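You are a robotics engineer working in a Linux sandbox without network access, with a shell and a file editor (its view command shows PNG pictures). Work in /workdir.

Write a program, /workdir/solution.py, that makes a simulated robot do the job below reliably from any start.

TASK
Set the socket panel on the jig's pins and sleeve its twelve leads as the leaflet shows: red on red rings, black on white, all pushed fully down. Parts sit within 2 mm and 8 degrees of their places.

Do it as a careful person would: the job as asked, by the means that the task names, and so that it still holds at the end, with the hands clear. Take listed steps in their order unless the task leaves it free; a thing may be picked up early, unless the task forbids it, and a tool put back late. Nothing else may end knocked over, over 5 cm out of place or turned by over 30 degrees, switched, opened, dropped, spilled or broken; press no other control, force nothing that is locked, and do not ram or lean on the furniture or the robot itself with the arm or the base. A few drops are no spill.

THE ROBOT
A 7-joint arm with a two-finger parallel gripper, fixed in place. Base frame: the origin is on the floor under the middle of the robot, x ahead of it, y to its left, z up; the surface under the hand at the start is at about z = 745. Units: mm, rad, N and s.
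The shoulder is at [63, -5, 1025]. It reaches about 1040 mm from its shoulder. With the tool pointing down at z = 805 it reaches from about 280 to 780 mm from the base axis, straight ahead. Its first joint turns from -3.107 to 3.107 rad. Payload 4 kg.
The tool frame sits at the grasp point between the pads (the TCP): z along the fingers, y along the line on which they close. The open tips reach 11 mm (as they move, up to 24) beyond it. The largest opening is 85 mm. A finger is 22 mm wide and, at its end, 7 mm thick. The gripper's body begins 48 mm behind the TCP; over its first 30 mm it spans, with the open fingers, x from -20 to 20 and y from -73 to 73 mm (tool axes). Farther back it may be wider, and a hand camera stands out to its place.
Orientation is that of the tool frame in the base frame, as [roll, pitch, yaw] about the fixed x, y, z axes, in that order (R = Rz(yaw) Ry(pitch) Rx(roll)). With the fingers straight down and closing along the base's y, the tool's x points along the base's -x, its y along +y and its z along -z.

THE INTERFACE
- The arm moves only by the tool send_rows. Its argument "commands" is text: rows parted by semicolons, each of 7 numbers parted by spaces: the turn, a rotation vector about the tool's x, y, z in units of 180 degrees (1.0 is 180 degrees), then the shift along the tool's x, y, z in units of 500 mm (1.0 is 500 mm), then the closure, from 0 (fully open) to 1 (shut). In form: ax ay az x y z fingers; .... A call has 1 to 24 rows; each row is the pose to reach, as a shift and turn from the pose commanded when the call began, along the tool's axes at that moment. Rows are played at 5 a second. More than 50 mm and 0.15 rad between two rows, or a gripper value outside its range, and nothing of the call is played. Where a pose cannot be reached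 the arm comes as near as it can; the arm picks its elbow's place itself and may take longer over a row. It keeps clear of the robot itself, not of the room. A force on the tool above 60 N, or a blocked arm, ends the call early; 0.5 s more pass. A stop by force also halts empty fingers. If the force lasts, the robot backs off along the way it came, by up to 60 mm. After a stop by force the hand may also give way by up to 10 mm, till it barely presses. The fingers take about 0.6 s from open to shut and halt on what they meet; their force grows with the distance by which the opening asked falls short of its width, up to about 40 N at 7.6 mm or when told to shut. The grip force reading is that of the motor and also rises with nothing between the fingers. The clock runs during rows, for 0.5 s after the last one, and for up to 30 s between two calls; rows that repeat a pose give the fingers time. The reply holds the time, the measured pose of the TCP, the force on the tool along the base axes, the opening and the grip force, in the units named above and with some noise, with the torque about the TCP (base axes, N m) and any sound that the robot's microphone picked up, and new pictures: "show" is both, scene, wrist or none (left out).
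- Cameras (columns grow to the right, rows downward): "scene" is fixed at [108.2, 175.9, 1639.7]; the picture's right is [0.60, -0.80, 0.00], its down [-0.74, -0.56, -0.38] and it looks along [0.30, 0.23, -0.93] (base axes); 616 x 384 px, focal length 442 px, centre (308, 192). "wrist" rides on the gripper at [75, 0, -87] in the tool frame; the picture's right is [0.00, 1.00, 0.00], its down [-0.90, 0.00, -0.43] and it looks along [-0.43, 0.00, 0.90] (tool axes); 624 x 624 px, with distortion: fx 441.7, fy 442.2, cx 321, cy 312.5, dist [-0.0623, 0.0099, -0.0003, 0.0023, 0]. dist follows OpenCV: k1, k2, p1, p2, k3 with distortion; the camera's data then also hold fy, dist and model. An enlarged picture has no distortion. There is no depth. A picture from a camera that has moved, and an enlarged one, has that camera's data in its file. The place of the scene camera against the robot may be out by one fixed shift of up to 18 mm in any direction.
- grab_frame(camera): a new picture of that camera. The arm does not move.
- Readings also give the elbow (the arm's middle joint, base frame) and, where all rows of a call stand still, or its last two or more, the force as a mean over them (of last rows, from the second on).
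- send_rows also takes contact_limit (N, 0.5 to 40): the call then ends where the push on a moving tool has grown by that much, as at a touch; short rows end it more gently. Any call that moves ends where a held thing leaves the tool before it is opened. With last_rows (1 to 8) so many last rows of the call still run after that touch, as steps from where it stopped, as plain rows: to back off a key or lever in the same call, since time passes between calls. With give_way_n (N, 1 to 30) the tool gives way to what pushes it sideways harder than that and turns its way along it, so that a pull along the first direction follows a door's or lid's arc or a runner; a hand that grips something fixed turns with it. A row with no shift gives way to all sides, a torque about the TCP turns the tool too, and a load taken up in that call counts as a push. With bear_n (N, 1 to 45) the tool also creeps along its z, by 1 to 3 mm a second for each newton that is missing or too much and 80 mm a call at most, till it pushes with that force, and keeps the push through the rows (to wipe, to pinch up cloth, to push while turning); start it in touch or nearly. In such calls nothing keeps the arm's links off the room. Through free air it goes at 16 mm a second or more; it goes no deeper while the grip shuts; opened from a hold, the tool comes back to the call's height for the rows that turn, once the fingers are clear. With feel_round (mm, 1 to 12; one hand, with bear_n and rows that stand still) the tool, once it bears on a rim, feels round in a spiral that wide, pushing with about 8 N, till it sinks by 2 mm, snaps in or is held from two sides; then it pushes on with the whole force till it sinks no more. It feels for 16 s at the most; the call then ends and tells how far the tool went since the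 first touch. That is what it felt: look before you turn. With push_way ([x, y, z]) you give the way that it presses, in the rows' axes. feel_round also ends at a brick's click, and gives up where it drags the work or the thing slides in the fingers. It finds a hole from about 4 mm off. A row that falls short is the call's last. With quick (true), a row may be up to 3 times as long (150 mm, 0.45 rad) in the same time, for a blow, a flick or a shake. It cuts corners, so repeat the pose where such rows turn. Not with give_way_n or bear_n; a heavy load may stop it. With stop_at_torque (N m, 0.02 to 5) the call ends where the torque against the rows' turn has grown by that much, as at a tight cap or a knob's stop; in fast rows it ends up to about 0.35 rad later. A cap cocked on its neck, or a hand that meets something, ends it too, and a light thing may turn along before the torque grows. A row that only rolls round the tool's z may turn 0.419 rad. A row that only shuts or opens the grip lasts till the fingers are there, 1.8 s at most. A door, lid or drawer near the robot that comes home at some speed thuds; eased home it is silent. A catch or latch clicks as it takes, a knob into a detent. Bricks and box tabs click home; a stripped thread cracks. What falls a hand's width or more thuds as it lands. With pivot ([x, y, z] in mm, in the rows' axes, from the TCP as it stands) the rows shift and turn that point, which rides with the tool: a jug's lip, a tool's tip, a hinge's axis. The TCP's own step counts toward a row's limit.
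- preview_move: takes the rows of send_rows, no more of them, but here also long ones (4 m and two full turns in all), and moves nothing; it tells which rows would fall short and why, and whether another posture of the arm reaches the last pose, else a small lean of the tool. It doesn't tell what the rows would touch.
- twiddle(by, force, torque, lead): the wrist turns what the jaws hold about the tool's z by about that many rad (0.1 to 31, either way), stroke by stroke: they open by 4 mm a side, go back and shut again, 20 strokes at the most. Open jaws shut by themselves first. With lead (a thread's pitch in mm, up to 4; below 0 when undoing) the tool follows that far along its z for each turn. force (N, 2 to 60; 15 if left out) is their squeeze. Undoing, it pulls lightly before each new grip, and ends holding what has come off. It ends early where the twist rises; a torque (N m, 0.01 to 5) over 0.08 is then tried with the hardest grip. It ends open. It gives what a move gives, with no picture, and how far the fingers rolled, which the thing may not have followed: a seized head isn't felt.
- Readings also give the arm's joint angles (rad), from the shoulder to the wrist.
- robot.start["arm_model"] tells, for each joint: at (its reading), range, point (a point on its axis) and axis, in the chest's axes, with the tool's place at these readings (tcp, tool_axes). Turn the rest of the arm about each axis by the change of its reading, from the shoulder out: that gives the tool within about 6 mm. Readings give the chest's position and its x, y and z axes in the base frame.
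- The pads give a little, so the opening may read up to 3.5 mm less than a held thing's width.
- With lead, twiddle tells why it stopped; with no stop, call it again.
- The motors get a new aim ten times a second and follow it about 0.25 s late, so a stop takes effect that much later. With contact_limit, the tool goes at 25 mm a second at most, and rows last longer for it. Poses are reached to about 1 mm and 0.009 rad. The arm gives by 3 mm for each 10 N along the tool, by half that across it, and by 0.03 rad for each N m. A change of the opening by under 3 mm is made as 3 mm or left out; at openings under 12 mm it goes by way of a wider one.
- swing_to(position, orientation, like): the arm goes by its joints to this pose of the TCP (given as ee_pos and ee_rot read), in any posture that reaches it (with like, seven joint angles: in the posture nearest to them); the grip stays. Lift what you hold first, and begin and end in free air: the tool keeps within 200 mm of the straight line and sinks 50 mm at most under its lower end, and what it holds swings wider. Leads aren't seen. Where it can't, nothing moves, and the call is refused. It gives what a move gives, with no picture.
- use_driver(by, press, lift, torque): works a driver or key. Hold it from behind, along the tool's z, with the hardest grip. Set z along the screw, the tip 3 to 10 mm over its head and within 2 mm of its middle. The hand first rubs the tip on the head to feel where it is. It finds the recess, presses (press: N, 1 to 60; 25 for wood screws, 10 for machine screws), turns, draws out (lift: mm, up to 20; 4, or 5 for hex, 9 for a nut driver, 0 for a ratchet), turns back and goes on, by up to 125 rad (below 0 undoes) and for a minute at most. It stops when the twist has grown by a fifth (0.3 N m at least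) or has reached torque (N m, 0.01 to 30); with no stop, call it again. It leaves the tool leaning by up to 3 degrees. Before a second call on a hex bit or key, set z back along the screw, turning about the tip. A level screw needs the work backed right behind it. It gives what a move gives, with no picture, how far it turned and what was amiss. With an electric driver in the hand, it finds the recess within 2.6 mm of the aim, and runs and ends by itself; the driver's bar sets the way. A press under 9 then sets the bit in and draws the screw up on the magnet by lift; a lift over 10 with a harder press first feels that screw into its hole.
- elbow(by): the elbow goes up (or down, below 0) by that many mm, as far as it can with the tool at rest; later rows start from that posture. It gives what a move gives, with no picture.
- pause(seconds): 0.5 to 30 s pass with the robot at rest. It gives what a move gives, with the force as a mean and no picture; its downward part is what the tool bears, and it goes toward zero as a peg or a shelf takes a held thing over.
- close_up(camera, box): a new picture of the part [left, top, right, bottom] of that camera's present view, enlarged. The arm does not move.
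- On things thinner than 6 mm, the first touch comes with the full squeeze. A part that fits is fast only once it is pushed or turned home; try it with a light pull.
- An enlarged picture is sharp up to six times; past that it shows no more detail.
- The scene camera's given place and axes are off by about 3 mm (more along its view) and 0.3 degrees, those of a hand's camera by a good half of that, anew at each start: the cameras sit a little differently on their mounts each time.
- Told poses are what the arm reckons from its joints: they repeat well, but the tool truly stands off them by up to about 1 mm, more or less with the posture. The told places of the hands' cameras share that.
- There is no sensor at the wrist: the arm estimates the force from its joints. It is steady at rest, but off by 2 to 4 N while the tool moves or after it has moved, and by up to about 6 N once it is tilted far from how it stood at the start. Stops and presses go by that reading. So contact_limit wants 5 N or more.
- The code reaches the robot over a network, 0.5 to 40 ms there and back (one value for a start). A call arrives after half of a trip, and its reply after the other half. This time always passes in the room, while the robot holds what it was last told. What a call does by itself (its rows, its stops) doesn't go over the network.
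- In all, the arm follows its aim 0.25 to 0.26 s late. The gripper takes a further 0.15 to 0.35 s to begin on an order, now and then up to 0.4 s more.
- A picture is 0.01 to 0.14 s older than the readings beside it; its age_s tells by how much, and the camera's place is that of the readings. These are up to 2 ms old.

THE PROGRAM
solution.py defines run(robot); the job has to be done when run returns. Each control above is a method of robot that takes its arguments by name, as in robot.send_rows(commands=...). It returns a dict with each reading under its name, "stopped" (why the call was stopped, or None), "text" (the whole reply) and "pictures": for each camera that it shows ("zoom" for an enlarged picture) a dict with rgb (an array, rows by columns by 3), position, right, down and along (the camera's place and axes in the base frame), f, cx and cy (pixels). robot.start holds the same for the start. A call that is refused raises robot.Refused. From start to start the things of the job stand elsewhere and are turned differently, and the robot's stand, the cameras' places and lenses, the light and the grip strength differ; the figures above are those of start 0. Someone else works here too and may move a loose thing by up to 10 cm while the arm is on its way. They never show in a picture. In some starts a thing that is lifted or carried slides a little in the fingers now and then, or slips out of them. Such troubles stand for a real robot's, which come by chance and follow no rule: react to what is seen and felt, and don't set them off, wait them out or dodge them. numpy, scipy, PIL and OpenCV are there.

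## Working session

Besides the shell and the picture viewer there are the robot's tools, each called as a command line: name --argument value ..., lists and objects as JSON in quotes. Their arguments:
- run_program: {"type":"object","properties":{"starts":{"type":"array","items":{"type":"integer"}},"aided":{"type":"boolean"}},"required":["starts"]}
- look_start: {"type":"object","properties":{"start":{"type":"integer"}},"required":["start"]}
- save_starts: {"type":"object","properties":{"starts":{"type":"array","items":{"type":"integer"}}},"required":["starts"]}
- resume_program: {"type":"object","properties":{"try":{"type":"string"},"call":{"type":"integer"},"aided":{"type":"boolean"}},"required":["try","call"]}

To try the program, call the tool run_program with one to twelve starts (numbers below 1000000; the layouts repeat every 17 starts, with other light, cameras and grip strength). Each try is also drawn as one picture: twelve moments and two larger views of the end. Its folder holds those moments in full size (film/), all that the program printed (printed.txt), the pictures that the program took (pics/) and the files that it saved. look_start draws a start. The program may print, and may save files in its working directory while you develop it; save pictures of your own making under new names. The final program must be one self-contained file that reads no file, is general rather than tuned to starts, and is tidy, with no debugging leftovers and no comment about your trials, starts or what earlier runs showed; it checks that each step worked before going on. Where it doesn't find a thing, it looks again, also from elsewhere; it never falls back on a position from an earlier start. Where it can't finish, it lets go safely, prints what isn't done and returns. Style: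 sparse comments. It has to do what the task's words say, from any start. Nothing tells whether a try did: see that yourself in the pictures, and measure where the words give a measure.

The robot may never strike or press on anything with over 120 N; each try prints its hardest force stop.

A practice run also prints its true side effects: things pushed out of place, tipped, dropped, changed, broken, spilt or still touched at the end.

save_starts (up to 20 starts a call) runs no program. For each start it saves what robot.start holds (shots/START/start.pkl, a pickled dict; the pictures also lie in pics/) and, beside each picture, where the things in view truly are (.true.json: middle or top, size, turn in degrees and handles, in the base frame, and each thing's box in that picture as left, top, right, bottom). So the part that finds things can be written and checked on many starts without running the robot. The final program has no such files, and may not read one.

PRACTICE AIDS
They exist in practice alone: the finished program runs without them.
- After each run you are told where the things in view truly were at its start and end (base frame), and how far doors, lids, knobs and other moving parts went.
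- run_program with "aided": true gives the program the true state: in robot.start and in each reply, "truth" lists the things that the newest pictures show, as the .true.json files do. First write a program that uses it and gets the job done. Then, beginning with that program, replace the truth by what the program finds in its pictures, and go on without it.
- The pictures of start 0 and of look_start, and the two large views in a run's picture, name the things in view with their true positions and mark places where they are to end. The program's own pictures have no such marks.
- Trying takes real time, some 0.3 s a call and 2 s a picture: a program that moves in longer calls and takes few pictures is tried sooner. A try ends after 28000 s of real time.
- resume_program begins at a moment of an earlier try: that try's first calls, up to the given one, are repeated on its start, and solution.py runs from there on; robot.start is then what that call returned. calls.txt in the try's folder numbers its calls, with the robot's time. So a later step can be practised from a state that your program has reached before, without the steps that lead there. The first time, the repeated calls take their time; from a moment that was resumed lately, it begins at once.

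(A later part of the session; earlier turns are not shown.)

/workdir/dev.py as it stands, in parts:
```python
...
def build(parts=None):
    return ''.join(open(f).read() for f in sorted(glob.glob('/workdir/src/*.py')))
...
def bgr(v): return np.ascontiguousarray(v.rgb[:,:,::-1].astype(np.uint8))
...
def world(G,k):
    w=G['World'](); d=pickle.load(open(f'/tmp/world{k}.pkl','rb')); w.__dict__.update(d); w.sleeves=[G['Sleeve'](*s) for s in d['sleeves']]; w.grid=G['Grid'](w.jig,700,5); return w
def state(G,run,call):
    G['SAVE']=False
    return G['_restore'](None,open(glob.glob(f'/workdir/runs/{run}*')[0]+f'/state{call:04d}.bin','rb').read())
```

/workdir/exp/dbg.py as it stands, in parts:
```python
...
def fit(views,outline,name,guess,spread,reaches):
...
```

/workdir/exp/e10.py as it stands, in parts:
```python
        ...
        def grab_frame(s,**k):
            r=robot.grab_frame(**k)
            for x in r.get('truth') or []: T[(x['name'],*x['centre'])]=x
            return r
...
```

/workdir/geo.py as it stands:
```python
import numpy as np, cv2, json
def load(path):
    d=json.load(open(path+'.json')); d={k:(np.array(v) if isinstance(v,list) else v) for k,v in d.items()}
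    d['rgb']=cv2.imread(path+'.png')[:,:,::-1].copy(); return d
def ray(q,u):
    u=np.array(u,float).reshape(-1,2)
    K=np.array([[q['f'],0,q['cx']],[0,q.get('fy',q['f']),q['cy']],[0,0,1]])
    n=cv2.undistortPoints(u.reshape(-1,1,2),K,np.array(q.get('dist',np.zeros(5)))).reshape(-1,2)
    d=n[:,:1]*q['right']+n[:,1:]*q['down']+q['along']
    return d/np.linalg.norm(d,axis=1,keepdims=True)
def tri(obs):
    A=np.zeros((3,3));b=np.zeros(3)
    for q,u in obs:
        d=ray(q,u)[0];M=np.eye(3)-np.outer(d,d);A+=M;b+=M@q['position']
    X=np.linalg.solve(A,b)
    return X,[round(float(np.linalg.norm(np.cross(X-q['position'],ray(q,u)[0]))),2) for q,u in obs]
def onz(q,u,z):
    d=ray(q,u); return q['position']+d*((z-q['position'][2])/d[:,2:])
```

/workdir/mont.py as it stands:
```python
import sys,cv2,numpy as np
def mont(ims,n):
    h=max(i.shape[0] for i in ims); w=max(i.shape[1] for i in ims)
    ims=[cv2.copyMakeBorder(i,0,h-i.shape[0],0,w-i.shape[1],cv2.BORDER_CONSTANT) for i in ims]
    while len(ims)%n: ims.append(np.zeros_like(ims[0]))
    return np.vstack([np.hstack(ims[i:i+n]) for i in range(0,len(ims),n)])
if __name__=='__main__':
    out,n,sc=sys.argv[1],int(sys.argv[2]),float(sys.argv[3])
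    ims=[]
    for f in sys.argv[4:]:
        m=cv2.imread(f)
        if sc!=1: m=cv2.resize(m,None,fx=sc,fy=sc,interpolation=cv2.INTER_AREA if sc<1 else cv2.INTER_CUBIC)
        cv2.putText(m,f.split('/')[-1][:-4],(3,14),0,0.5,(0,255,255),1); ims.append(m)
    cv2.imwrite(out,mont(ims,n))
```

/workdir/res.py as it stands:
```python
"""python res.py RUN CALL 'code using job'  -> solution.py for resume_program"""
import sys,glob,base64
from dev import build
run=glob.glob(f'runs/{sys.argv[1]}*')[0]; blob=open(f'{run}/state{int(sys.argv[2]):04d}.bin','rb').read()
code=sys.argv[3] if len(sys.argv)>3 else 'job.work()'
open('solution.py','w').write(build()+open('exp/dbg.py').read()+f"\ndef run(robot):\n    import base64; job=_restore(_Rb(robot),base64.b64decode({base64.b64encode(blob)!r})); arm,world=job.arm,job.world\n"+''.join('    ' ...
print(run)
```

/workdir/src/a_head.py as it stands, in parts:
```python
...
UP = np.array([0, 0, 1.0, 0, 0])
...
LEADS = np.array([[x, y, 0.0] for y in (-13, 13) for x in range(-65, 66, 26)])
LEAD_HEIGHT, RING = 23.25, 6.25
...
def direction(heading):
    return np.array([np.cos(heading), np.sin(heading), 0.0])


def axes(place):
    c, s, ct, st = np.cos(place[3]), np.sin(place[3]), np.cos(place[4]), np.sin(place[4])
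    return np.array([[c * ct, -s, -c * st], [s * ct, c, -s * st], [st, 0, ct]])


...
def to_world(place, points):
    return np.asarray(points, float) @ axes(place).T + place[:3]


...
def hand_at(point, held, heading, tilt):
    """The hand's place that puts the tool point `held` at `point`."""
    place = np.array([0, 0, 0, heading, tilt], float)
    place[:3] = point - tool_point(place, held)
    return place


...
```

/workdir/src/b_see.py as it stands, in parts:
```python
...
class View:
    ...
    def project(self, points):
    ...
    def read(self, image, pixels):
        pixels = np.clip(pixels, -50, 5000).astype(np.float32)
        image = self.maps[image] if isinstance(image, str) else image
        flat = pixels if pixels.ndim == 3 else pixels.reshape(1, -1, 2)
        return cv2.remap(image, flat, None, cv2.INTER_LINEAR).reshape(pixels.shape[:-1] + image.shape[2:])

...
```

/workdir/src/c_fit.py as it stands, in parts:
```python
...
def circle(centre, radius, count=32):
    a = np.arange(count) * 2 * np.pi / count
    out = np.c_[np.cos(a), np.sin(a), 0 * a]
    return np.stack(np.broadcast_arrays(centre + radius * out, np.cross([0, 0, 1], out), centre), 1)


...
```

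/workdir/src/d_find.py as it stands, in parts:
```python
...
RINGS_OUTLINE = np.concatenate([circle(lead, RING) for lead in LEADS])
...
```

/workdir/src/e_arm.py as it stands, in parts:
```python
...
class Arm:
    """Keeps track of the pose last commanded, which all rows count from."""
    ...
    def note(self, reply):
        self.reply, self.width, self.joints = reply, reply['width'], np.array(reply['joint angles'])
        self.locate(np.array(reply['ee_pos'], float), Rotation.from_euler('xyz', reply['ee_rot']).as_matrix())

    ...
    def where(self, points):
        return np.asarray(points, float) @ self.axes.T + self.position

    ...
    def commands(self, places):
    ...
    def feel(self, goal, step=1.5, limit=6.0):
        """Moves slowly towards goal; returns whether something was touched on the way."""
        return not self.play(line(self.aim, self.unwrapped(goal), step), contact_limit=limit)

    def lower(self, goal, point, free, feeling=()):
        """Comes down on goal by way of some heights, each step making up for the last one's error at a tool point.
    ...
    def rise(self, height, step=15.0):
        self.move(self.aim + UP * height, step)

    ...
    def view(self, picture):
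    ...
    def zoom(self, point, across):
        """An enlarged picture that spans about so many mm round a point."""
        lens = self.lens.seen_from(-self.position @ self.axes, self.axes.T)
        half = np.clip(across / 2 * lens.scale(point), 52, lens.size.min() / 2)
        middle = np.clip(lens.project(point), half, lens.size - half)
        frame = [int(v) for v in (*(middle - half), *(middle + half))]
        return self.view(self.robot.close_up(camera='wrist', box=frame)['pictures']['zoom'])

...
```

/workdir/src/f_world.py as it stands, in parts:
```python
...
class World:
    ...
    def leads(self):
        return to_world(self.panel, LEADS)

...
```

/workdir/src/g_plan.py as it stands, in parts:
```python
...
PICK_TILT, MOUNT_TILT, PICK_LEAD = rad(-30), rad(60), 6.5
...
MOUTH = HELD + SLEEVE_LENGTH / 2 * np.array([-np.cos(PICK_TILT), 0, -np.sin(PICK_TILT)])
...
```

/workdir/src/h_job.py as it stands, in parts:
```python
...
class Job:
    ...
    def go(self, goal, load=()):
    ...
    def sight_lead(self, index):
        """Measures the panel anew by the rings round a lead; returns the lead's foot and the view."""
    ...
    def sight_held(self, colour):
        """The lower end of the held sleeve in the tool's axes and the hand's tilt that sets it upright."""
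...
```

```bash
cd /workdir && cut -c1-170 runs/031*/printed.txt | grep -v "^  File\|^    [a-z~^]" | head -150; grep -n "t=\|real" runs/031*/calls.txt | head -3
```

```text
  fit1 dark 0.84 [2.89, -0.58, -2.13, 0.0, 0.0] moved [2.89, -0.58, -2.13, 0.0, 0.0]
[4s #2] survey
[12s #8] inspect [392.99, 482.12, 770.0, 5.5, 0.0]
   q [1.17, 0.56, 0.3, 1.9, -0.56, 0.31, 0.52] planned [0.47, 0.67, -0.75, 1.89, 1.09, 0.5, -0.95]
   fit2 white 0.86 [391.99, 482.44, 770.0, 5.5, 0.0] moved [-1.0, 0.32, 0.0, -0.0, 0.0]
  fit3 white 0.91 [390.36, 481.54, 770.08, 5.5, 0.0] moved [-1.63, -0.91, 0.08, 0.0, 0.0]
[34s #14] take_panel G(turn0 t0 a0 s0 o64 m5.0)
   fit4 ring 0.99 [479.5, 184.09, 756.63, 2.15, 0.0] moved [-0.0, 0.0, -0.02, -0.0, -0.0]
 lower -> (-0.50,False) w 63.9 F [-0.7, 0.6, 0.0]
  take_panel -> True w 49.9
[52s #24] set_panel G(turn0 t0 a0 s0 o64 m5.0) [390.36, 481.54, 772.78, 5.5, 0.0]
   fit5 ring 0.96 [389.95, 480.15, 796.71, 5.5, -0.01] moved [0.0, -0.0, 0.01, 0.0, 0.0]
 lower -> (0.22,True) w 49.9 F [-0.6, 0.4, 0.2]
   fit6 ring 0.96 [390.52, 480.59, 772.74, 5.5, 0.0] moved [0.0, -0.0, 0.0, -0.0, 0.0]
   fit7 ring 0.97 [390.41, 480.95, 772.68, 5.5, 0.0] moved [0.0, -0.0, -0.01, 0.0, 0.0]
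  set_panel -> True w 64.8
[69s #36] read_rings
  read_rings -> list12 w 85.2
[77s #43] take_sleeve red[591.9, 194.8, 748.5, 1.8] G(turn0 t-30 a6.5 s0 o16.0 m4.5)
 [83s #46] sight red[591.9, 194.8, 748.5, 1.8]
   sight -> [590.7, 195.17, 748.5, 1.76, 0.0] w 15.5
 lower -> (-0.14,True) w 15.5 F [0.5, -0.4, 0.9]
  take_sleeve -> True w 7.1
[96s #55] mount 1 red
 [101s #58] sight_held red
   sight_held -> ([-2.91, 0.04, 27.77],1.05) w 7.1
   fit10 ring 0.95 [390.53, 482.61, 773.04, 5.5, 0.0] moved [0.17, -0.19, 0.35, -0.0, 0.0]
 lower -> (-7.83,False) w 7.1 F [0.5, 0.9, -1.5]
[113s #68] take_sleeve red[347.3, 375.6, 748.5, 1.9] G(turn0 t-30 a6.5 s0 o16.0 m4.5)
 [119s #71] sight red[347.3, 375.6, 748.5, 1.9]
   sight -> [346.25, 375.23, 748.5, 1.9, 0.0] w 16.1
 lower -> (0.19,True) w 16.1 F [0.2, 0.0, 1.2]
  take_sleeve -> True w 7.1
[132s #80] mount 4 red
 [136s #82] sight_held red
   sight_held -> ([-4.21, 0.02, 28.36],1.06) w 7.1
   fit13 ring 0.92 [390.05, 483.35, 773.13, 5.49, 0.0] moved [0.06, -0.06, 0.1, -0.0, 0.0]
 lower -> (-7.86,False) w 7.1 F [-0.9, 0.3, -1.6]
[147s #92] take_sleeve red[301.3, 390.0, 748.5, 0.4] G(turn180 t-30 a6.5 s0 o16.0 m4.5)
 [156s #96] sight red[301.3, 390.0, 748.5, 0.4]
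   sight -> [299.56, 391.19, 748.5, 0.37, 0.0] w 16.1
 lower -> (-0.14,True) w 16.1 F [-1.2, 0.0, 0.1]
  take_sleeve -> True w 7.1
[168s #105] mount 6 red
 [175s #108] sight_held red
   sight_held -> ([-3.91, -0.01, 28.27],1.05) w 7.1
   fit16 ring 0.95 [390.37, 483.36, 773.0, 5.5, 0.0] moved [-0.03, 0.1, -0.13, 0.0, 0.0]
 lower -> (-7.89,False) w 7.1 F [1.5, -1.3, -0.5]
[187s #118] take_sleeve red[438.0, 611.7, 748.5, 1.8] G(turn180 t-30 a6.5 s0 o16.0 m4.5)
 [201s #123] sight red[438.0, 611.7, 748.5, 1.8]
   sight -> [434.58, 611.48, 748.5, 1.8, 0.0] w 16.1
 lower -> (-0.04,True) w 16.1 F [-1.7, 0.3, 0.1]
  take_sleeve -> True w 7.1
[215s #132] mount 9 red
 [226s #136] sight_held red
   sight_held -> ([-5.47, 0.02, 28.88],1.06) w 7.1
   fit19 ring 0.95 [390.46, 483.97, 773.17, 5.5, 0.0] moved [0.09, -0.1, 0.17, -0.0, 0.0]
 lower -> (-0.20,True) w 7.1 F [-1.0, 1.7, -0.7]
 [236s #145] sight_held red
   sight_held -> ([-5.74, -0.02, 28.77],1.08) w 7.1
   fit21 ring 0.93 [390.41, 483.85, 773.22, 5.5, 0.0] moved [0.03, -0.03, 0.06, -0.0, 0.0]
 lower -> (0.29,True) w 7.1 F [0.0, 0.7, -0.6]
 [246s #154] sight_held red
   sight_held -> ([-5.74, 0.05, 28.76],1.08) w 7.1
   fit23 ring 0.95 [390.46, 483.7, 773.04, 5.5, 0.0] moved [-0.1, 0.1, -0.19, -0.0, 0.0]
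 lower -> (-8.22,False) w 7.1 F [-0.1, 1.3, -1.5]
[258s #164] press 1
   fit24 ring 0.98 [390.9, 483.36, 772.63, 5.5, 0.0] moved [0.17, 0.0, -0.4, -0.0, 0.0]
 lower -> (0.68,True) w 0.0 F [-0.5, 1.0, 1.2]
 [269s #171] push 793.73
   HEARD ['heard: snap'] snap
   push -> True w 0.0
[274s #175] press 4
   fit25 ring 0.98 [390.69, 483.12, 772.88, 5.5, 0.0] moved [-0.09, -0.02, 0.25, 0.0, 0.0]
 lower -> (0.33,True) w 0.0 F [-0.7, 0.3, 0.0]
 [281s #181] push 793.98
   HEARD ['heard: snap'] snap
   push -> True w 0.0
[288s #186] press 6
   fit26 ring 0.97 [390.68, 483.23, 772.59, 5.49, 0.0] moved [0.11, -0.06, -0.3, -0.0, 0.0]
 lower -> (0.53,True) w 0.0 F [0.0, 0.7, -1.4]
 [294s #192] push 793.69
   HEARD ['heard: snap'] snap
   push -> True w 0.0
[300s #196] press 9
   fit27 ring 0.98 [390.66, 483.1, 772.79, 5.5, 0.0] moved [-0.07, 0.01, 0.21, 0.0, 0.0]
 lower -> (0.42,True) w 0.0 F [-1.5, 0.3, -0.7]
 [306s #202] push 793.89
   HEARD ['heard: snap'] snap
   push -> True w 0.0
[312s #206] take_sleeve black[127.3, 685.4, 748.5, 2.3] G(turn180 t-30 a6.5 s0 o16.0 m4.5)
 [324s #210] sight black[127.3, 685.4, 748.5, 2.3]
   sight -> [124.03, 684.76, 748.5, 2.27, 0.0] w 16.1
 lower -> (-0.19,True) w 16.1 F [-1.1, 0.2, -0.4]
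  take_sleeve -> True w 7.1
[337s #219] mount 0 black
   STOP send_rows stopped in row 22: the held thing left the tool; the commanded pose is now the measured one
Trouble: the arm was stopped: stopped in row 22: the held thing left the tool; the commanded pose is now the measured one.
[343s #221] stand_clear
   STOP send_rows stopped in row 1: the held thing left the tool; the commanded pose is now the measured one
Traceback (most recent call last):
<run_path>.Trouble: the arm was stopped: stopped in row 22: the held thing left the tool; the commanded pose is now the measured one

During handling of the above exception, another exception occurred:

Traceback (most recent call last):
<run_path>.Trouble: the arm was stopped: stopped in row 1: the held thing left the tool; the commanded pose is now the measured one
```

```bash
cd /workdir && python mont.py v/a.png 4 0.6 runs/031*/fit00[9].jpg runs/031*/fit01[0589].jpg runs/031*/fit02[0234].jpg; python - <<'E'
from dev import *
exec(build()+open('exp/dbg.py').read())
for c in (55,68,80,92,105,118,132,164,175,186,196,206,219):
    j=state(globals(),'031',c); a=j.arm
    print(c,np.round(a.aim,2),np.round(a.joints,2))
E
```

```text
55 [588.96 203.61 832.18   1.76  -0.53] [0.85 1.   0.5  1.17 0.09 1.22 1.2 ]
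68 [387.13 467.26 824.28   8.63   1.05] [ 0.29  1.16 -0.39  1.3  -0.71  1.17  2.27]
80 [343.18 384.14 832.59   1.9   -0.52] [1.37 0.92 0.42 1.34 0.06 1.29 0.83]
92 [442.36 412.96 826.26   8.64   1.05] [ 0.18  1.2  -0.4   1.16 -0.6   1.32  2.24]
105 [291.53 387.69 832.18   3.52  -0.53] [1.75 0.59 0.6  2.2  0.78 0.14 1.46]
118 [386.6  505.67 825.43   8.64   1.05] [ 0.35  1.19 -0.43  1.2  -0.68  1.18  2.18]
132 [436.26 603.32 832.39   4.95  -0.52] [ 1.07  1.    0.52  1.18 -1.09  1.   -1.56]
164 [442.68 450.04 827.23   8.65   1.08] [ 0.21  1.26 -0.49  1.07 -0.55  1.31  2.15]
175 [366.43 501.73 832.52   3.14   0.  ] [ 0.93  0.87 -0.18  1.24  0.16  1.04  2.  ]
186 [421.4  446.36 832.77   3.14   0.  ] [ 0.77  0.84 -0.22  1.31  0.19  1.01  2.12]
196 [366.42 538.53 832.47   3.14   0.  ] [ 0.95  0.94 -0.23  1.09  0.2   1.13  1.97]
206 [421.35 483.08 832.68   3.14   0.  ] [ 0.81  0.91 -0.25  1.17  0.22  1.09  2.06]
219 [128.27 677.27 832.29   5.42  -0.52] [ 1.46  0.92  0.35  1.3  -0.98  0.9  -1.52]
```

View /workdir/v/a.png

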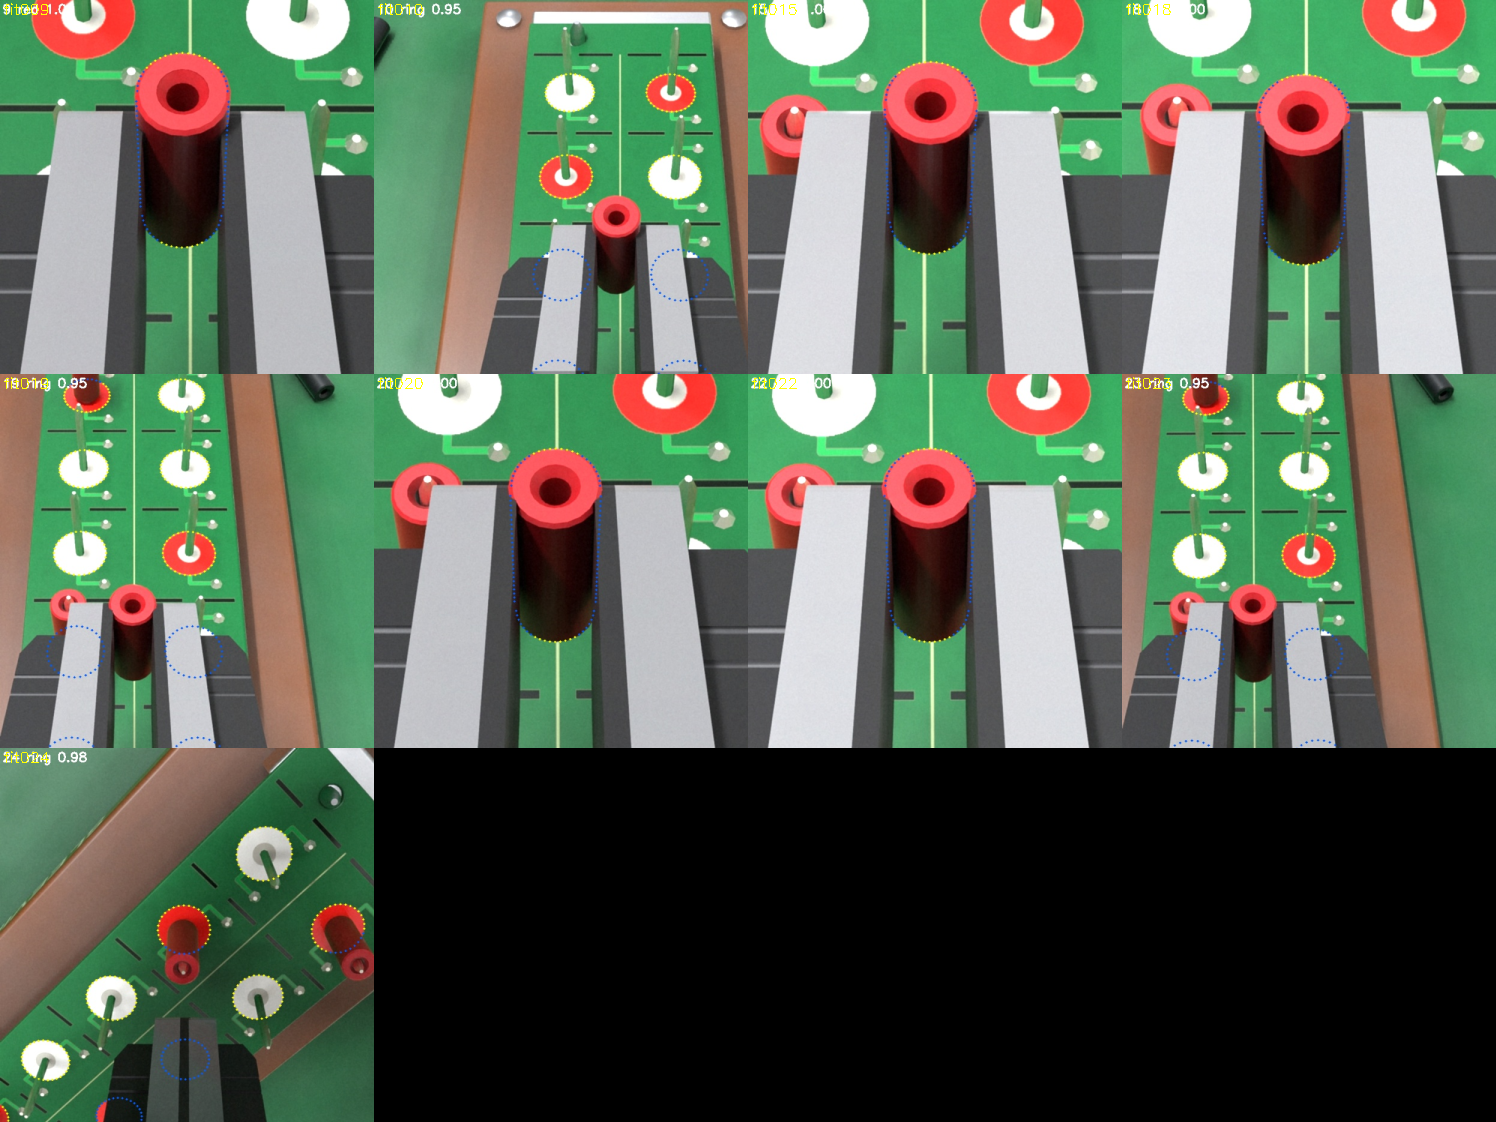

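```bash
cd /workdir && cat > /tmp/x.txt <<'E'
import builtins
index=9; lead=world.leads()[index]
for heading in (world.panel[3]+np.pi,world.panel[3]):
    aside=direction(heading+np.pi/2); d=direction(heading)
    waiting=lead+13*aside*np.sign(aside@(world.panel[:3]-lead))-45*d+[0,0,LEAD_HEIGHT+12]
    job.go(hand_at(waiting,MOUTH,heading,MOUNT_TILT)); mouth,tilt=job.sight_held('red'); lead,_=job.sight_lead(index); tip=lead+[0,0,LEAD_HEIGHT]
    for a,b in ((0,0),(0.7,0),(-0.7,0),(1.4,0),(-1.4,0),(2.1,0),(-2.1,0),(0,0.8),(0,-0.8),(0,1.6),(0,-1.6),(0,0)):
        goal=hand_at(tip+a*d+b*aside,mouth,heading,tilt)
        Arm.lower.__closure__ 
        h,t=arm.lower(goal,mouth,(7,3,1.5),()); e0=arm.where(mouth)-tip
        if (a,b)==(0,0): arm.zoom(arm.where(mouth),25)
        arm.feel(arm.aim-UP*1.5); e1=arm.where(mouth)-tip
        t=arm.feel(arm.aim-UP*6); e=arm.where(mouth)-tip
        print('RES',a,b,'before %.2f %.2f %.2f | %.2f %.2f %.2f | after %.2f %.2f h %.2f'%(e0@d,e0@aside,e0[2],e1@d,e1@aside,e1[2],e@d,e@aside,e[2]),t,np.round(arm.reply['force'],1))
        arm.rise(10-e[2],5)
    print(job.sight_held('red')); arm.rise(20)
E
python res.py 031 132 "$(cat /tmp/x.txt)"
```

```text
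runs/031_start16
```

resume_program --try "031_start16" --call 132

```text
start 16: the program ran to its end; ended at 413 s after 164 calls; force stops 0; side effects: sl sleeve is still touched; picture: runs/032_start16/film.png
truly, at the start (base frame, mm): twelve-up socket panel middle [478.0, 184.0, 763.0], turned 123.0 degrees; long black sleeve middle [379.0, 575.0, 748.0], turned 67.0 degrees; long black sleeve middle [197.0, 407.0, 749.0], turned 156.0 degrees; long black sleeve middle [181.0, 481.0, 749.0], turned -132.0 degrees; long black sleeve middle [393.0, 386.0, 749.0], turned -72.0 degrees; long black sleeve middle [335.0, 709.0, 749.0], turned 148.0 degrees; long black sleeve middle [125.0, 685.0, 749.0], turned -140.0 degrees; long black sleeve middle [262.0, 499.0, 749.0], turned 30.0 degrees; long black sleeve middle [136.0, 596.0, 749.0], turned -93.0 degrees; long red sleeve middle [299.0, 390.0, 749.0], turned 111.0 degrees; long red sleeve middle [435.0, 611.0, 749.0], turned 13.0 degrees; long red sleeve middle [589.0, 196.0, 749.0], turned -169.0 degrees; long red sleeve middle [345.0, 376.0, 749.0], turned 19.0 degrees
truly, at the end (base frame, mm): twelve-up socket panel middle [390.0, 482.0, 779.0], turned -45.0 degrees; long black sleeve middle [197.0, 407.0, 749.0], turned 156.0 degrees; long black sleeve middle [181.0, 481.0, 749.0], turned -132.0 degrees; long black sleeve middle [393.0, 386.0, 749.0], turned -72.0 degrees; long black sleeve middle [136.0, 596.0, 749.0], turned -93.0 degrees; long red sleeve middle [353.0, 537.0, 784.0], turned -46.0 degrees; long red sleeve middle [410.0, 481.0, 837.0], turned 107.0 degrees; long red sleeve middle [353.0, 501.0, 784.0], turned -45.0 degrees; long red sleeve middle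 [408.0, 446.0, 784.0], turned -51.0 degrees; leaflet middle [539.0, 705.0, 878.0], turned -44.0 degrees
13, -0.9, 0.0, -0.05]
  sight_held -> ([-6.08, -0.03, 28.63],1.10) w 7.1
(array([-6.08, -0.03, 28.63]), np.float64(1.1020030528432723))
  q [1.6, 1.52, 1.05, 0.46, -0.12, 1.83, -1.95] planned [1.43, 1.46, -0.0, 0.41, 0.83, 1.93, -2.18]
[324s #218] sight_held red
   fit4 red 0.95 [369.32, 502.8, 817.41, -0.79, 1.52] moved [-0.18, 0.08, -1.22, 0.0, -0.05]
  sight_held -> ([-6.37, 0.15, 28.76],1.10) w 6.8
  fit5 ring 0.93 [391.03, 481.2, 774.01, 5.5, 0.0] moved [-0.65, 0.61, 1.18, 0.0, 0.0]
lower -> (1.94,False) w 6.8 F [0.7, 0.5, -2.0]
RES 0 0 before 0.25 -0.21 1.94 | 0.32 -0.14 0.74 | after 0.32 -0.33 h -0.97 True [ 1.2  0.2 -0.6]
lower -> (1.82,False) w 6.8 F [1.0, -0.6, -1.1]
RES 0.7 0 before 1.01 0.45 1.82 | 0.65 0.52 0.22 | after 1.06 0.32 h -0.82 True [ 0.2 -0.2 -1.3]
lower -> (1.68,False) w 6.8 F [0.4, 1.0, -1.7]
RES -0.7 0 before -0.56 0.59 1.68 | -0.56 0.55 0.08 | after -0.81 0.11 h -5.86 False [ 1.4  1.9 -1.5]
lower -> (1.94,False) w 6.8 F [1.0, 0.6, -1.0]
RES 1.4 0 before 1.87 0.54 1.94 | 1.73 0.70 0.84 | after 1.61 0.58 h -0.85 True [ 1.   0.1 -1.4]
lower -> (2.39,False) w 6.8 F [0.8, -0.9, -2.3]
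RES -1.4 0 before -0.85 -0.01 2.39 | -0.85 0.13 1.29 | after -0.99 -0.24 h -4.81 False [-0.5  1.1 -1.4]
lower -> (1.28,False) w 6.8 F [0.5, 0.0, -1.7]
RES 2.1 0 before 2.06 -0.09 1.28 | 2.28 0.06 0.11 | after 2.04 0.17 h -0.75 True [ 1.3 -0.2 -0.4]
lower -> (2.02,False) w 6.8 F [0.0, 1.2, -2.3]
RES -2.1 0 before -2.32 -0.81 2.02 | -2.60 0.35 0.12 | after -2.18 0.18 h -6.18 False [ 2.2  0.8 -1.7]
lower -> (1.72,False) w 6.8 F [0.4, 0.3, -1.0]
RES 0 0.8 before 0.09 0.90 1.72 | -0.11 1.00 -0.16 | after -0.18 0.74 h -0.96 True [ 1.1  0.7 -0.9]
lower -> (1.53,False) w 6.8 F [1.8, 0.2, -0.6]
RES 0 -0.8 before -0.10 -1.23 1.53 | -0.17 -1.16 -0.37 | after -0.36 -1.30 h -1.06 True [ 0.8  0.4 -0.4]
lower -> (1.17,False) w 6.8 F [0.9, 1.0, -1.2]
RES 0 1.6 before -0.23 2.18 1.17 | -0.30 2.10 -0.13 | after -0.35 2.11 h -1.02 True [ 0.2  0.  -1.7]
lower -> (1.28,False) w 6.8 F [0.7, -0.7, -1.2]
RES 0 -1.6 before 0.07 -0.91 1.28 | -0.28 -0.98 0.28 | after -0.07 -0.82 h -1.12 True [ 1.3  0.2 -0.8]
lower -> (1.28,False) w 6.8 F [0.0, 0.0, -1.8]
RES 0 0 before -0.14 0.15 1.28 | -0.28 0.24 0.18 | after -0.12 -0.08 h -1.20 True [ 1.6 -1.1 -0.9]
[411s #294] sight_held red
   fit6 red 1.00 [410.01, 479.85, 817.97, -0.78, 1.56] moved [-0.19, 0.03, -1.17, 0.0, -0.06]
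  sight_held -> ([-6.38, 0.12, 28.6],1.11) w 6.8
(array([-6.38,  0.12, 28.6 ]), np.float64(1.1121218736620928))
```

```bash
cd /workdir && grep -v "^lower" runs/032*/printed.txt | head -22 | cut -c1-150; ls runs/032*/pics/*zoom.png; python mont.py v/a.png 4 0.6 $(ls runs/032*/pics/*zoom.png | tail -n 10 | head -8)
```

```text
[226s #136] sight_held red
   fit1 red 1.00 [430.92, 442.6, 817.45, 2.35, 1.56] moved [0.08, -0.01, -0.49, 0.0, -0.01]
  sight_held -> ([-5.46, 0.0, 28.89],1.06) w 7.1
  fit2 ring 0.93 [390.6, 483.88, 772.83, 5.5, 0.0] moved [-0.09, 0.09, -0.17, -0.0, 0.0]
RES 0 0 before -0.04 0.78 1.49 | 0.10 0.78 0.69 | after -0.72 0.72 h -5.76 False [ 0.8 -1.5 -2.1]
RES 0.7 0 before 1.37 0.21 0.99 | 0.61 -1.14 0.81 | after 0.87 -0.26 h 0.64 True [-1.4  1.7 -1.3]
RES -0.7 0 before -0.47 0.21 1.39 | -0.54 0.14 0.19 | after -0.82 0.42 h -5.81 False [-0.2  2.5 -0.9]
RES 1.4 0 before 1.23 -0.08 1.69 | 1.23 -0.08 0.69 | after 1.02 -0.00 h 0.69 True [-1.   1.2 -1.5]
RES -1.4 0 before -1.60 -0.36 0.69 | -1.56 -0.36 -0.07 | after -1.86 -0.03 h -5.89 False [-3.   0.   0.1]
RES 2.1 0 before 2.43 -0.15 1.49 | 2.22 -0.50 0.19 | after 2.15 -0.43 h -6.41 False [-1.3  0.6 -1.4]
RES -2.1 0 before -1.53 0.28 2.39 | -1.67 -0.15 -0.41 | after -1.74 0.35 h -6.11 False [-0.2  1.1 -2.3]
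RES 0 0.8 before -0.11 1.13 1.49 | 0.17 1.13 0.69 | after 0.10 1.20 h 0.29 True [-0.7  1.5 -1.3]
RES 0 -0.8 before -0.54 -0.85 0.69 | -0.50 -1.01 0.63 | after -0.82 -0.85 h 0.59 True [-0.6  1.5 -1.5]
RES 0 1.6 before 0.03 1.69 1.79 | -0.00 1.59 0.73 | after -0.20 1.76 h 0.16 True [ 0.2  1.5 -0.4]
RES 0 -1.6 before 0.29 -1.84 1.26 | 0.65 -1.83 0.76 | after 0.55 -1.75 h 0.80 True [-0.3  2.8 -1. ]
RES 0 0 before -0.01 -0.32 2.14 | -0.36 -0.38 0.64 | after -0.57 0.23 h -5.66 False [-0.8 -0.4 -2.5]
[311s #212] sight_held red
   fit3 red 0.94 [408.93, 484.8, 816.55, 2.36, 1.52] moved [0.07, -0.13, -0.9, 0.0, -0.05]
  sight_held -> ([-6.08, -0.03, 28.63],1.10) w 7.1
(array([-6.08, -0.03, 28.63]), np.float64(1.1020030528432723))
  q [1.6, 1.52, 1.05, 0.46, -0.12, 1.83, -1.95] planned [1.43, 1.46, -0.0, 0.41, 0.83, 1.93, -2.18]
[324s #218] sight_held red
runs/032_start16/pics/165_zoom.png
runs/032_start16/pics/166_zoom.png
runs/032_start16/pics/171_zoom.png
runs/032_start16/pics/243_zoom.png
runs/032_start16/pics/247_zoom.png
runs/032_start16/pics/254_zoom.png
runs/032_start16/pics/255_zoom.png
runs/032_start16/pics/259_zoom.png
runs/032_start16/pics/330_zoom.png
runs/032_start16/pics/334_zoom.png
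```

View /workdir/v/a.png

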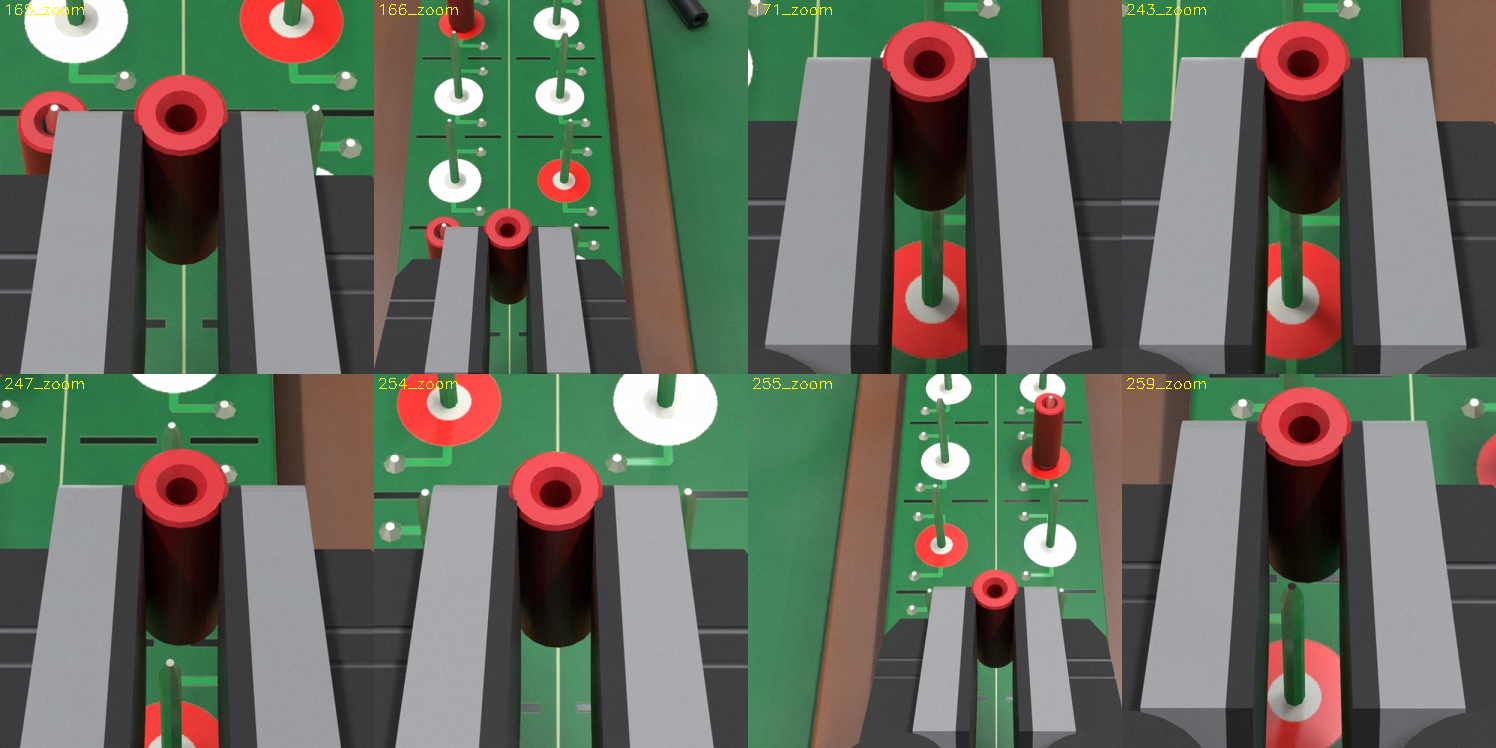

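```bash
cd /workdir && cat > /tmp/q.py <<'E'
from dev import *
exec(build()+open('exp/dbg.py').read())
j=state(globals(),'031',132); a=j.arm; w=j.world; a.width=7
print('shift',a.shift, a.lens.centre, a.lens.axes)
ims=[]
for n,panel in ((166,[390.6,483.88,772.83]),(171,[390.6,483.88,772.83]),(243,[390.6,483.88,772.83]),(247,[390.6,483.88,772.83]),(255,[391.03,481.2,774.01]),(259,[391.03,481.2,774.01]),(330,[391.03,481.2,774.01]),(334,[391.03,481.2,774.01])):
    p=load(f'runs/032_start16/pics/{n}_zoom'); v=a.view(p); v=a.view(p)
    P=np.r_[panel,w.panel[3],0]
    if n in (166,255):
        P,s=fit([v],RINGS_OUTLINE,'ring',P,[1,1,1,0.005,0],(1.5,.8,.5)); P0=P
    Q,s=fit([v],RINGS_OUTLINE,'ring',P0,[1,1,0,0,0],(2,1.5,.8,.5))
    d=direction(a.place[3]); print(n,np.round(a.place,3),np.round(P0,3),'refit',np.round([(Q-P0)[:3]@d,(Q-P0)[:3]@direction(a.place[3]+np.pi/2)],2),round(s,2),'roll',round(a.axes[2,1],4))
    im=bgr(v)
    for u in v.project(np.r_[to_world(P0,RINGS_OUTLINE[:,0]),to_world(P0,LEADS)+[0,0,LEAD_HEIGHT],a.where([[11,3.5,23.8],[11,-3.5,23.8]])]):
        if abs(u).max()<2000: cv2.circle(im,(int(u[0]*16),int(u[1]*16)),30,(0,255,255),-1,cv2.LINE_AA,4)
    cv2.imwrite(f'/tmp/o{n}.png',im); ims.append(f'/tmp/o{n}.png')
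os.system('python mont.py v/a.png 4 0.6 '+' '.join(ims))
E
python /tmp/q.py
```

```text
shift [-2.89  0.58  2.13] [ 75.12  -0.78 -88.45] [[ 0.    1.   -0.  ]
 [-0.9   0.   -0.43]
 [-0.43  0.    0.9 ]]
166 [446.61 426.68 826.66   2.35   1.05] [390.59 483.89 772.83   5.5    0.  ] refit [0. 0.] 0.9 roll 0.0036
171 [424.02 468.09 816.94   2.36   1.06] [390.59 483.89 772.83   5.5    0.  ] refit [-0.1   0.24] 0.71 roll 0.0011
243 [425.07 468.96 817.64   2.36   1.05] [390.59 483.89 772.83   5.5    0.  ] refit [ 0.2  -0.77] 0.33 roll -0.0003
247 [424.8  469.02 825.95   2.36   1.06] [390.59 483.89 772.83   5.5    0.  ] refit [0.15 0.29] 0.55 roll -0.001
255 [353.69 518.59 827.29  -0.79   1.05] [391.   481.23 774.05   5.5    0.  ] refit [-0. -0.] 0.89 roll -0.0068
259 [393.94 495.22 818.18  -0.79   1.1 ] [391.   481.23 774.05   5.5    0.  ] refit [-0.56  0.1 ] 0.0 roll -0.0077
330 [393.76 495.87 817.53  -0.78   1.1 ] [391.   481.23 774.05   5.5    0.  ] refit [-0.5  -0.52] 0.47 roll -0.0052
334 [393.97 495.98 826.52  -0.78   1.1 ] [391.   481.23 774.05   5.5    0.  ] refit [-0.27 -0.55] 0.81 roll -0.0007
```

View /workdir/v/a.png

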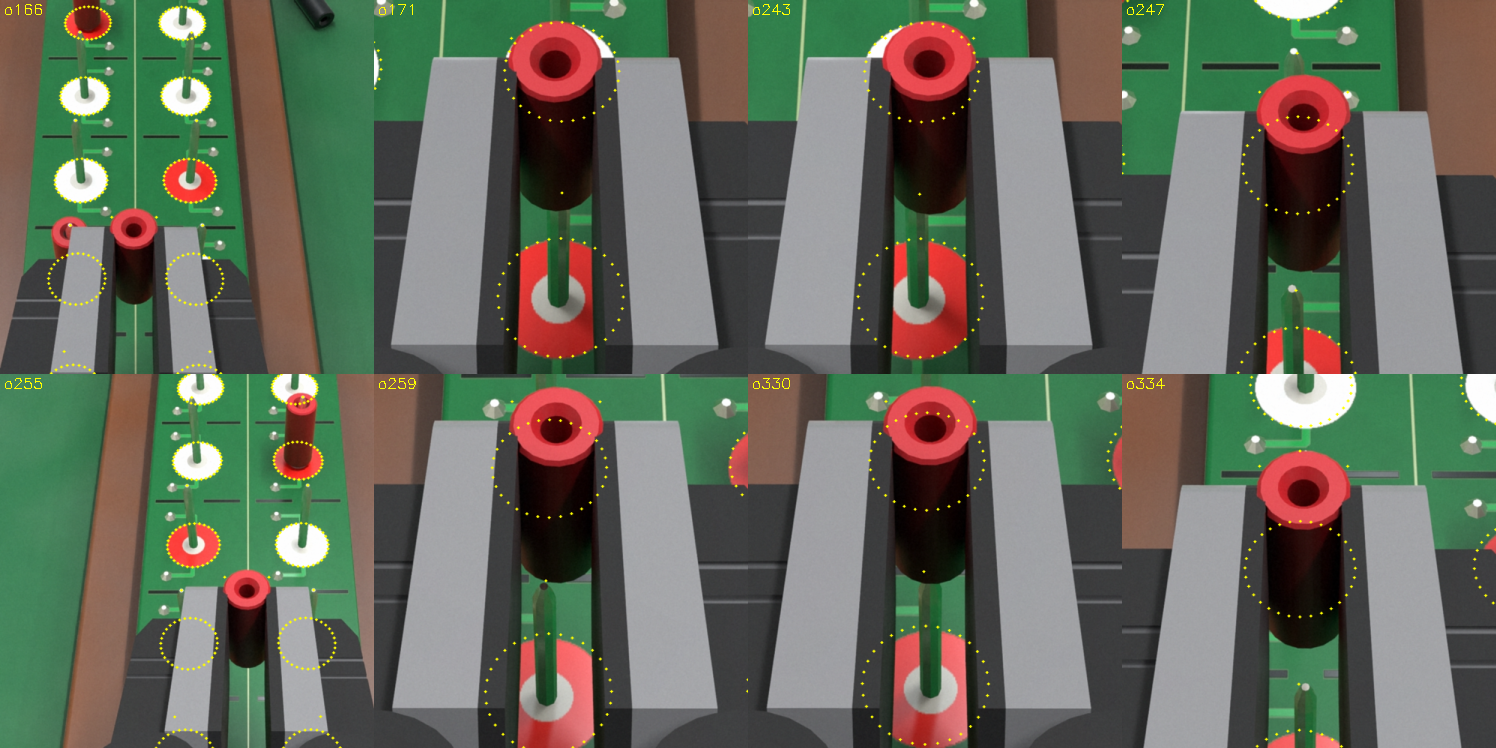

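```bash
cd /workdir && cat > /tmp/q.py <<'E'
from dev import *
exec(build()+open('exp/dbg.py').read())
j=state(globals(),'031',132); a=j.arm; w=j.world; a.width=7
for n,panel,m in ((171,[390.6,483.88,772.83],[-5.46,0,28.89]),(243,[390.6,483.88,772.83],[-5.46,0,28.89]),(259,[391.03,481.2,774.01],[-6.37,.15,28.76]),(330,[391.03,481.2,774.01],[-6.37,.15,28.76])):
    p=load(f'runs/032_start16/pics/{n}_zoom'); v=a.view(p); v=a.view(p)
    P=np.r_[panel,5.4966,0]; tip=to_world(P,LEADS[9])+[0,0,LEAD_HEIGHT]; e=a.where(m)-tip
    print(n,np.round([e@direction(a.place[3]),e@direction(a.place[3]+np.pi/2),e[2]],2),v.project(np.array([a.where(m),tip]))*0.6, w.panel[3])
print(open('runs/032_start16/pics/243_zoom.json').read())
E
python /tmp/q.py; grep -n "close_up" -B2 -A1 runs/032*/calls.txt | tail -n 30
```

```text
171 [0.72 0.62 1.93] [[180.83 175.34]
 [187.8  192.68]] 5.497851523155638
243 [ 0.54 -0.83  2.57] [[180.94 175.28]
 [171.44 193.98]] 5.497851523155638
259 [ 1.94 -1.02  2.27] [[183.14 174.1 ]
 [171.67 206.39]] 5.497851523155638
330 [ 1.37 -0.65  1.65] [[183.02 173.99]
 [175.63 197.16]] 5.497851523155638
{"position": [452.8, 440.2, 926.6], "right": [0.707, 0.7073, 0.0009], "down": [0.5804, -0.5794, -0.5723], "along": [-0.4043, 0.4051, -0.82], "f": 2634.8, "cx": 300.6, "cy": -98.3, "age_s": 0.035}
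142:142 231.3 s close_up
143-143 232.1 s send_rows
--
207-207 305.7 s send_rows
208-208 307.0 s send_rows
209:209 307.0 s close_up
210-210 307.8 s send_rows
211-211 309.1 s send_rows
212-212 310.9 s send_rows
213:213 310.9 s close_up
214-214 312.3 s send_rows
--
217-217 322.2 s send_rows
218-218 323.5 s send_rows
219:219 323.6 s close_up
220:220 323.7 s close_up
221-221 326.7 s send_rows
222-222 327.8 s send_rows
223-223 328.9 s send_rows
224:224 328.9 s close_up
225-225 329.8 s send_rows
--
289-289 406.3 s send_rows
290-290 407.4 s send_rows
291:291 407.4 s close_up
292-292 408.2 s send_rows
293-293 409.7 s send_rows
294-294 411.2 s send_rows
295:295 411.2 s close_up
296-296 412.7 s send_rows
```

```bash
cd /workdir && cat > /tmp/x.txt <<'E'
index=9; lead=world.leads()[index]; log=[]
def rec():
    r=job.robot.send_rows(commands=arm.commands([arm.aim]*2),show='wrist'); arm.note(r); p=r['pictures']['wrist']
    z=job.robot.close_up(camera='wrist',box=[200,200,400,400])['pictures']['zoom']; g=job.robot.grab_frame(camera='wrist')['pictures']['wrist']
    out=[]
    for q in (p,z,g):
        A=np.array([q['right'],q['down'],q['along']]); c=(q['position']-arm.position)@arm.axes
        out+=[np.round(c,2),np.round(1000*Rotation.from_matrix((A@arm.axes).T@arm.lens.axes).as_rotvec(),1)]
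    print('RES',np.round(arm.place,2),*out); log.append((r,z))
for heading,tilt in ((np.pi,1.05),(np.pi,0.5),(np.pi,0),(np.pi/2,0),(0,0),(0,1.05),(0,-0.5),(np.pi,-0.5)):
    job.go(hand_at(lead+[0,0,70],MOUTH,world.panel[3]+heading,tilt)); rec()
print(arm.lens.centre)
pickle.dump(log,open('log.pkl','wb'))
E
python res.py 031 132 "$(cat /tmp/x.txt)"
```

```text
runs/031_start16
```

resume_program --try "031_start16" --call 132

```text
start 16: the program ran to its end; ended at 259 s after 43 calls; force stops 0; side effects: sl sleeve is still touched; picture: runs/033_start16/film.png
truly, at the start (base frame, mm): twelve-up socket panel middle [478.0, 184.0, 763.0], turned 123.0 degrees; long black sleeve middle [379.0, 575.0, 748.0], turned 67.0 degrees; long black sleeve middle [197.0, 407.0, 749.0], turned 156.0 degrees; long black sleeve middle [181.0, 481.0, 749.0], turned -132.0 degrees; long black sleeve middle [393.0, 386.0, 749.0], turned -72.0 degrees; long black sleeve middle [335.0, 709.0, 749.0], turned 148.0 degrees; long black sleeve middle [125.0, 685.0, 749.0], turned -140.0 degrees; long black sleeve middle [262.0, 499.0, 749.0], turned 30.0 degrees; long black sleeve middle [136.0, 596.0, 749.0], turned -93.0 degrees; long red sleeve middle [299.0, 390.0, 749.0], turned 111.0 degrees; long red sleeve middle [435.0, 611.0, 749.0], turned 13.0 degrees; long red sleeve middle [589.0, 196.0, 749.0], turned -169.0 degrees; long red sleeve middle [345.0, 376.0, 749.0], turned 19.0 degrees
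truly, at the end (base frame, mm): twelve-up socket panel middle [390.0, 483.0, 779.0], turned -45.0 degrees; long black sleeve middle [197.0, 407.0, 749.0], turned 156.0 degrees; long black sleeve middle [181.0, 481.0, 749.0], turned -132.0 degrees; long black sleeve middle [393.0, 386.0, 749.0], turned -72.0 degrees; long black sleeve middle [136.0, 596.0, 749.0], turned -93.0 degrees; long red sleeve middle [353.0, 538.0, 784.0], turned -46.0 degrees; long red sleeve middle [403.0, 488.0, 842.0], turned -112.0 degrees; long red sleeve middle [354.0, 501.0, 784.0], turned -44.0 degrees; long red sleeve middle [409.0, 446.0, 784.0], turned -51.0 degrees; leaflet middle [539.0, 705.0, 878.0], turned -44.0 degrees
RES [424.8  466.8  861.3    2.35   1.05] [ 76.04  -0.24 -87.87] [1.2 0.3 0.4] [ 76.04  -0.24 -87.87] [1.3 0.3 0.3] [ 76.04  -0.24 -87.87] [1.3 0.2 0.3]
RES [415.9  475.8  870.5    2.35   0.5 ] [ 75.4   -0.32 -88.23] [-0.3 -0.1  0.4] [ 75.4   -0.32 -88.23] [-0.3 -0.1  0.4] [ 75.4   -0.32 -88.23] [-0.3 -0.1  0.4]
RES [405.9  486.1  871.3    2.35   0.  ] [ 74.85  -0.47 -88.05] [-1.6 -0.9  1.1] [ 74.85  -0.47 -88.05] [-1.6 -0.9  1.1] [ 74.85  -0.47 -88.05] [-1.6 -0.9  1.1]
RES [412.7  485.7  871.3    0.79   0.  ] [ 75.02   0.25 -88.3 ] [-0.6  1.6  0. ] [ 75.02   0.25 -88.3 ] [-0.6  1.6  0. ] [ 75.02   0.25 -88.3 ] [-0.6  1.6  0. ]
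RES [412.8  478.6  871.5   -0.79   0.  ] [ 75.59   0.29 -88.4 ] [0.2 2.4 0.9] [ 75.59   0.29 -88.4 ] [0.2 2.4 0.9] [ 75.59   0.29 -88.4 ] [0.2 2.4 0.9]
RES [393.6  498.6  861.1   -0.79   1.05] [ 76.14   0.56 -87.76] [2.2 3.4 1.7] [ 76.14   0.56 -87.76] [2.2 3.4 1.7] [ 76.14   0.56 -87.76] [2.2 3.4 1.7]
RES [422.1  470.   865.8   -0.79  -0.5 ] [ 75.12   0.51 -88.09] [ 0.9  1.3 -0.5] [ 75.12   0.51 -88.09] [ 0.8  1.3 -0.5] [ 75.12   0.51 -88.09] [ 0.8  1.3 -0.5]
RES [396.4  495.2  865.5    2.35  -0.5 ] [ 74.46  -0.31 -88.09] [ 0.3 -0.3  0.9] [ 74.46  -0.31 -88.09] [ 0.3 -0.3  0.9] [ 74.46  -0.31 -88.09] [ 0.3 -0.3  0.9]
[ 75.12  -0.78 -88.45]
```

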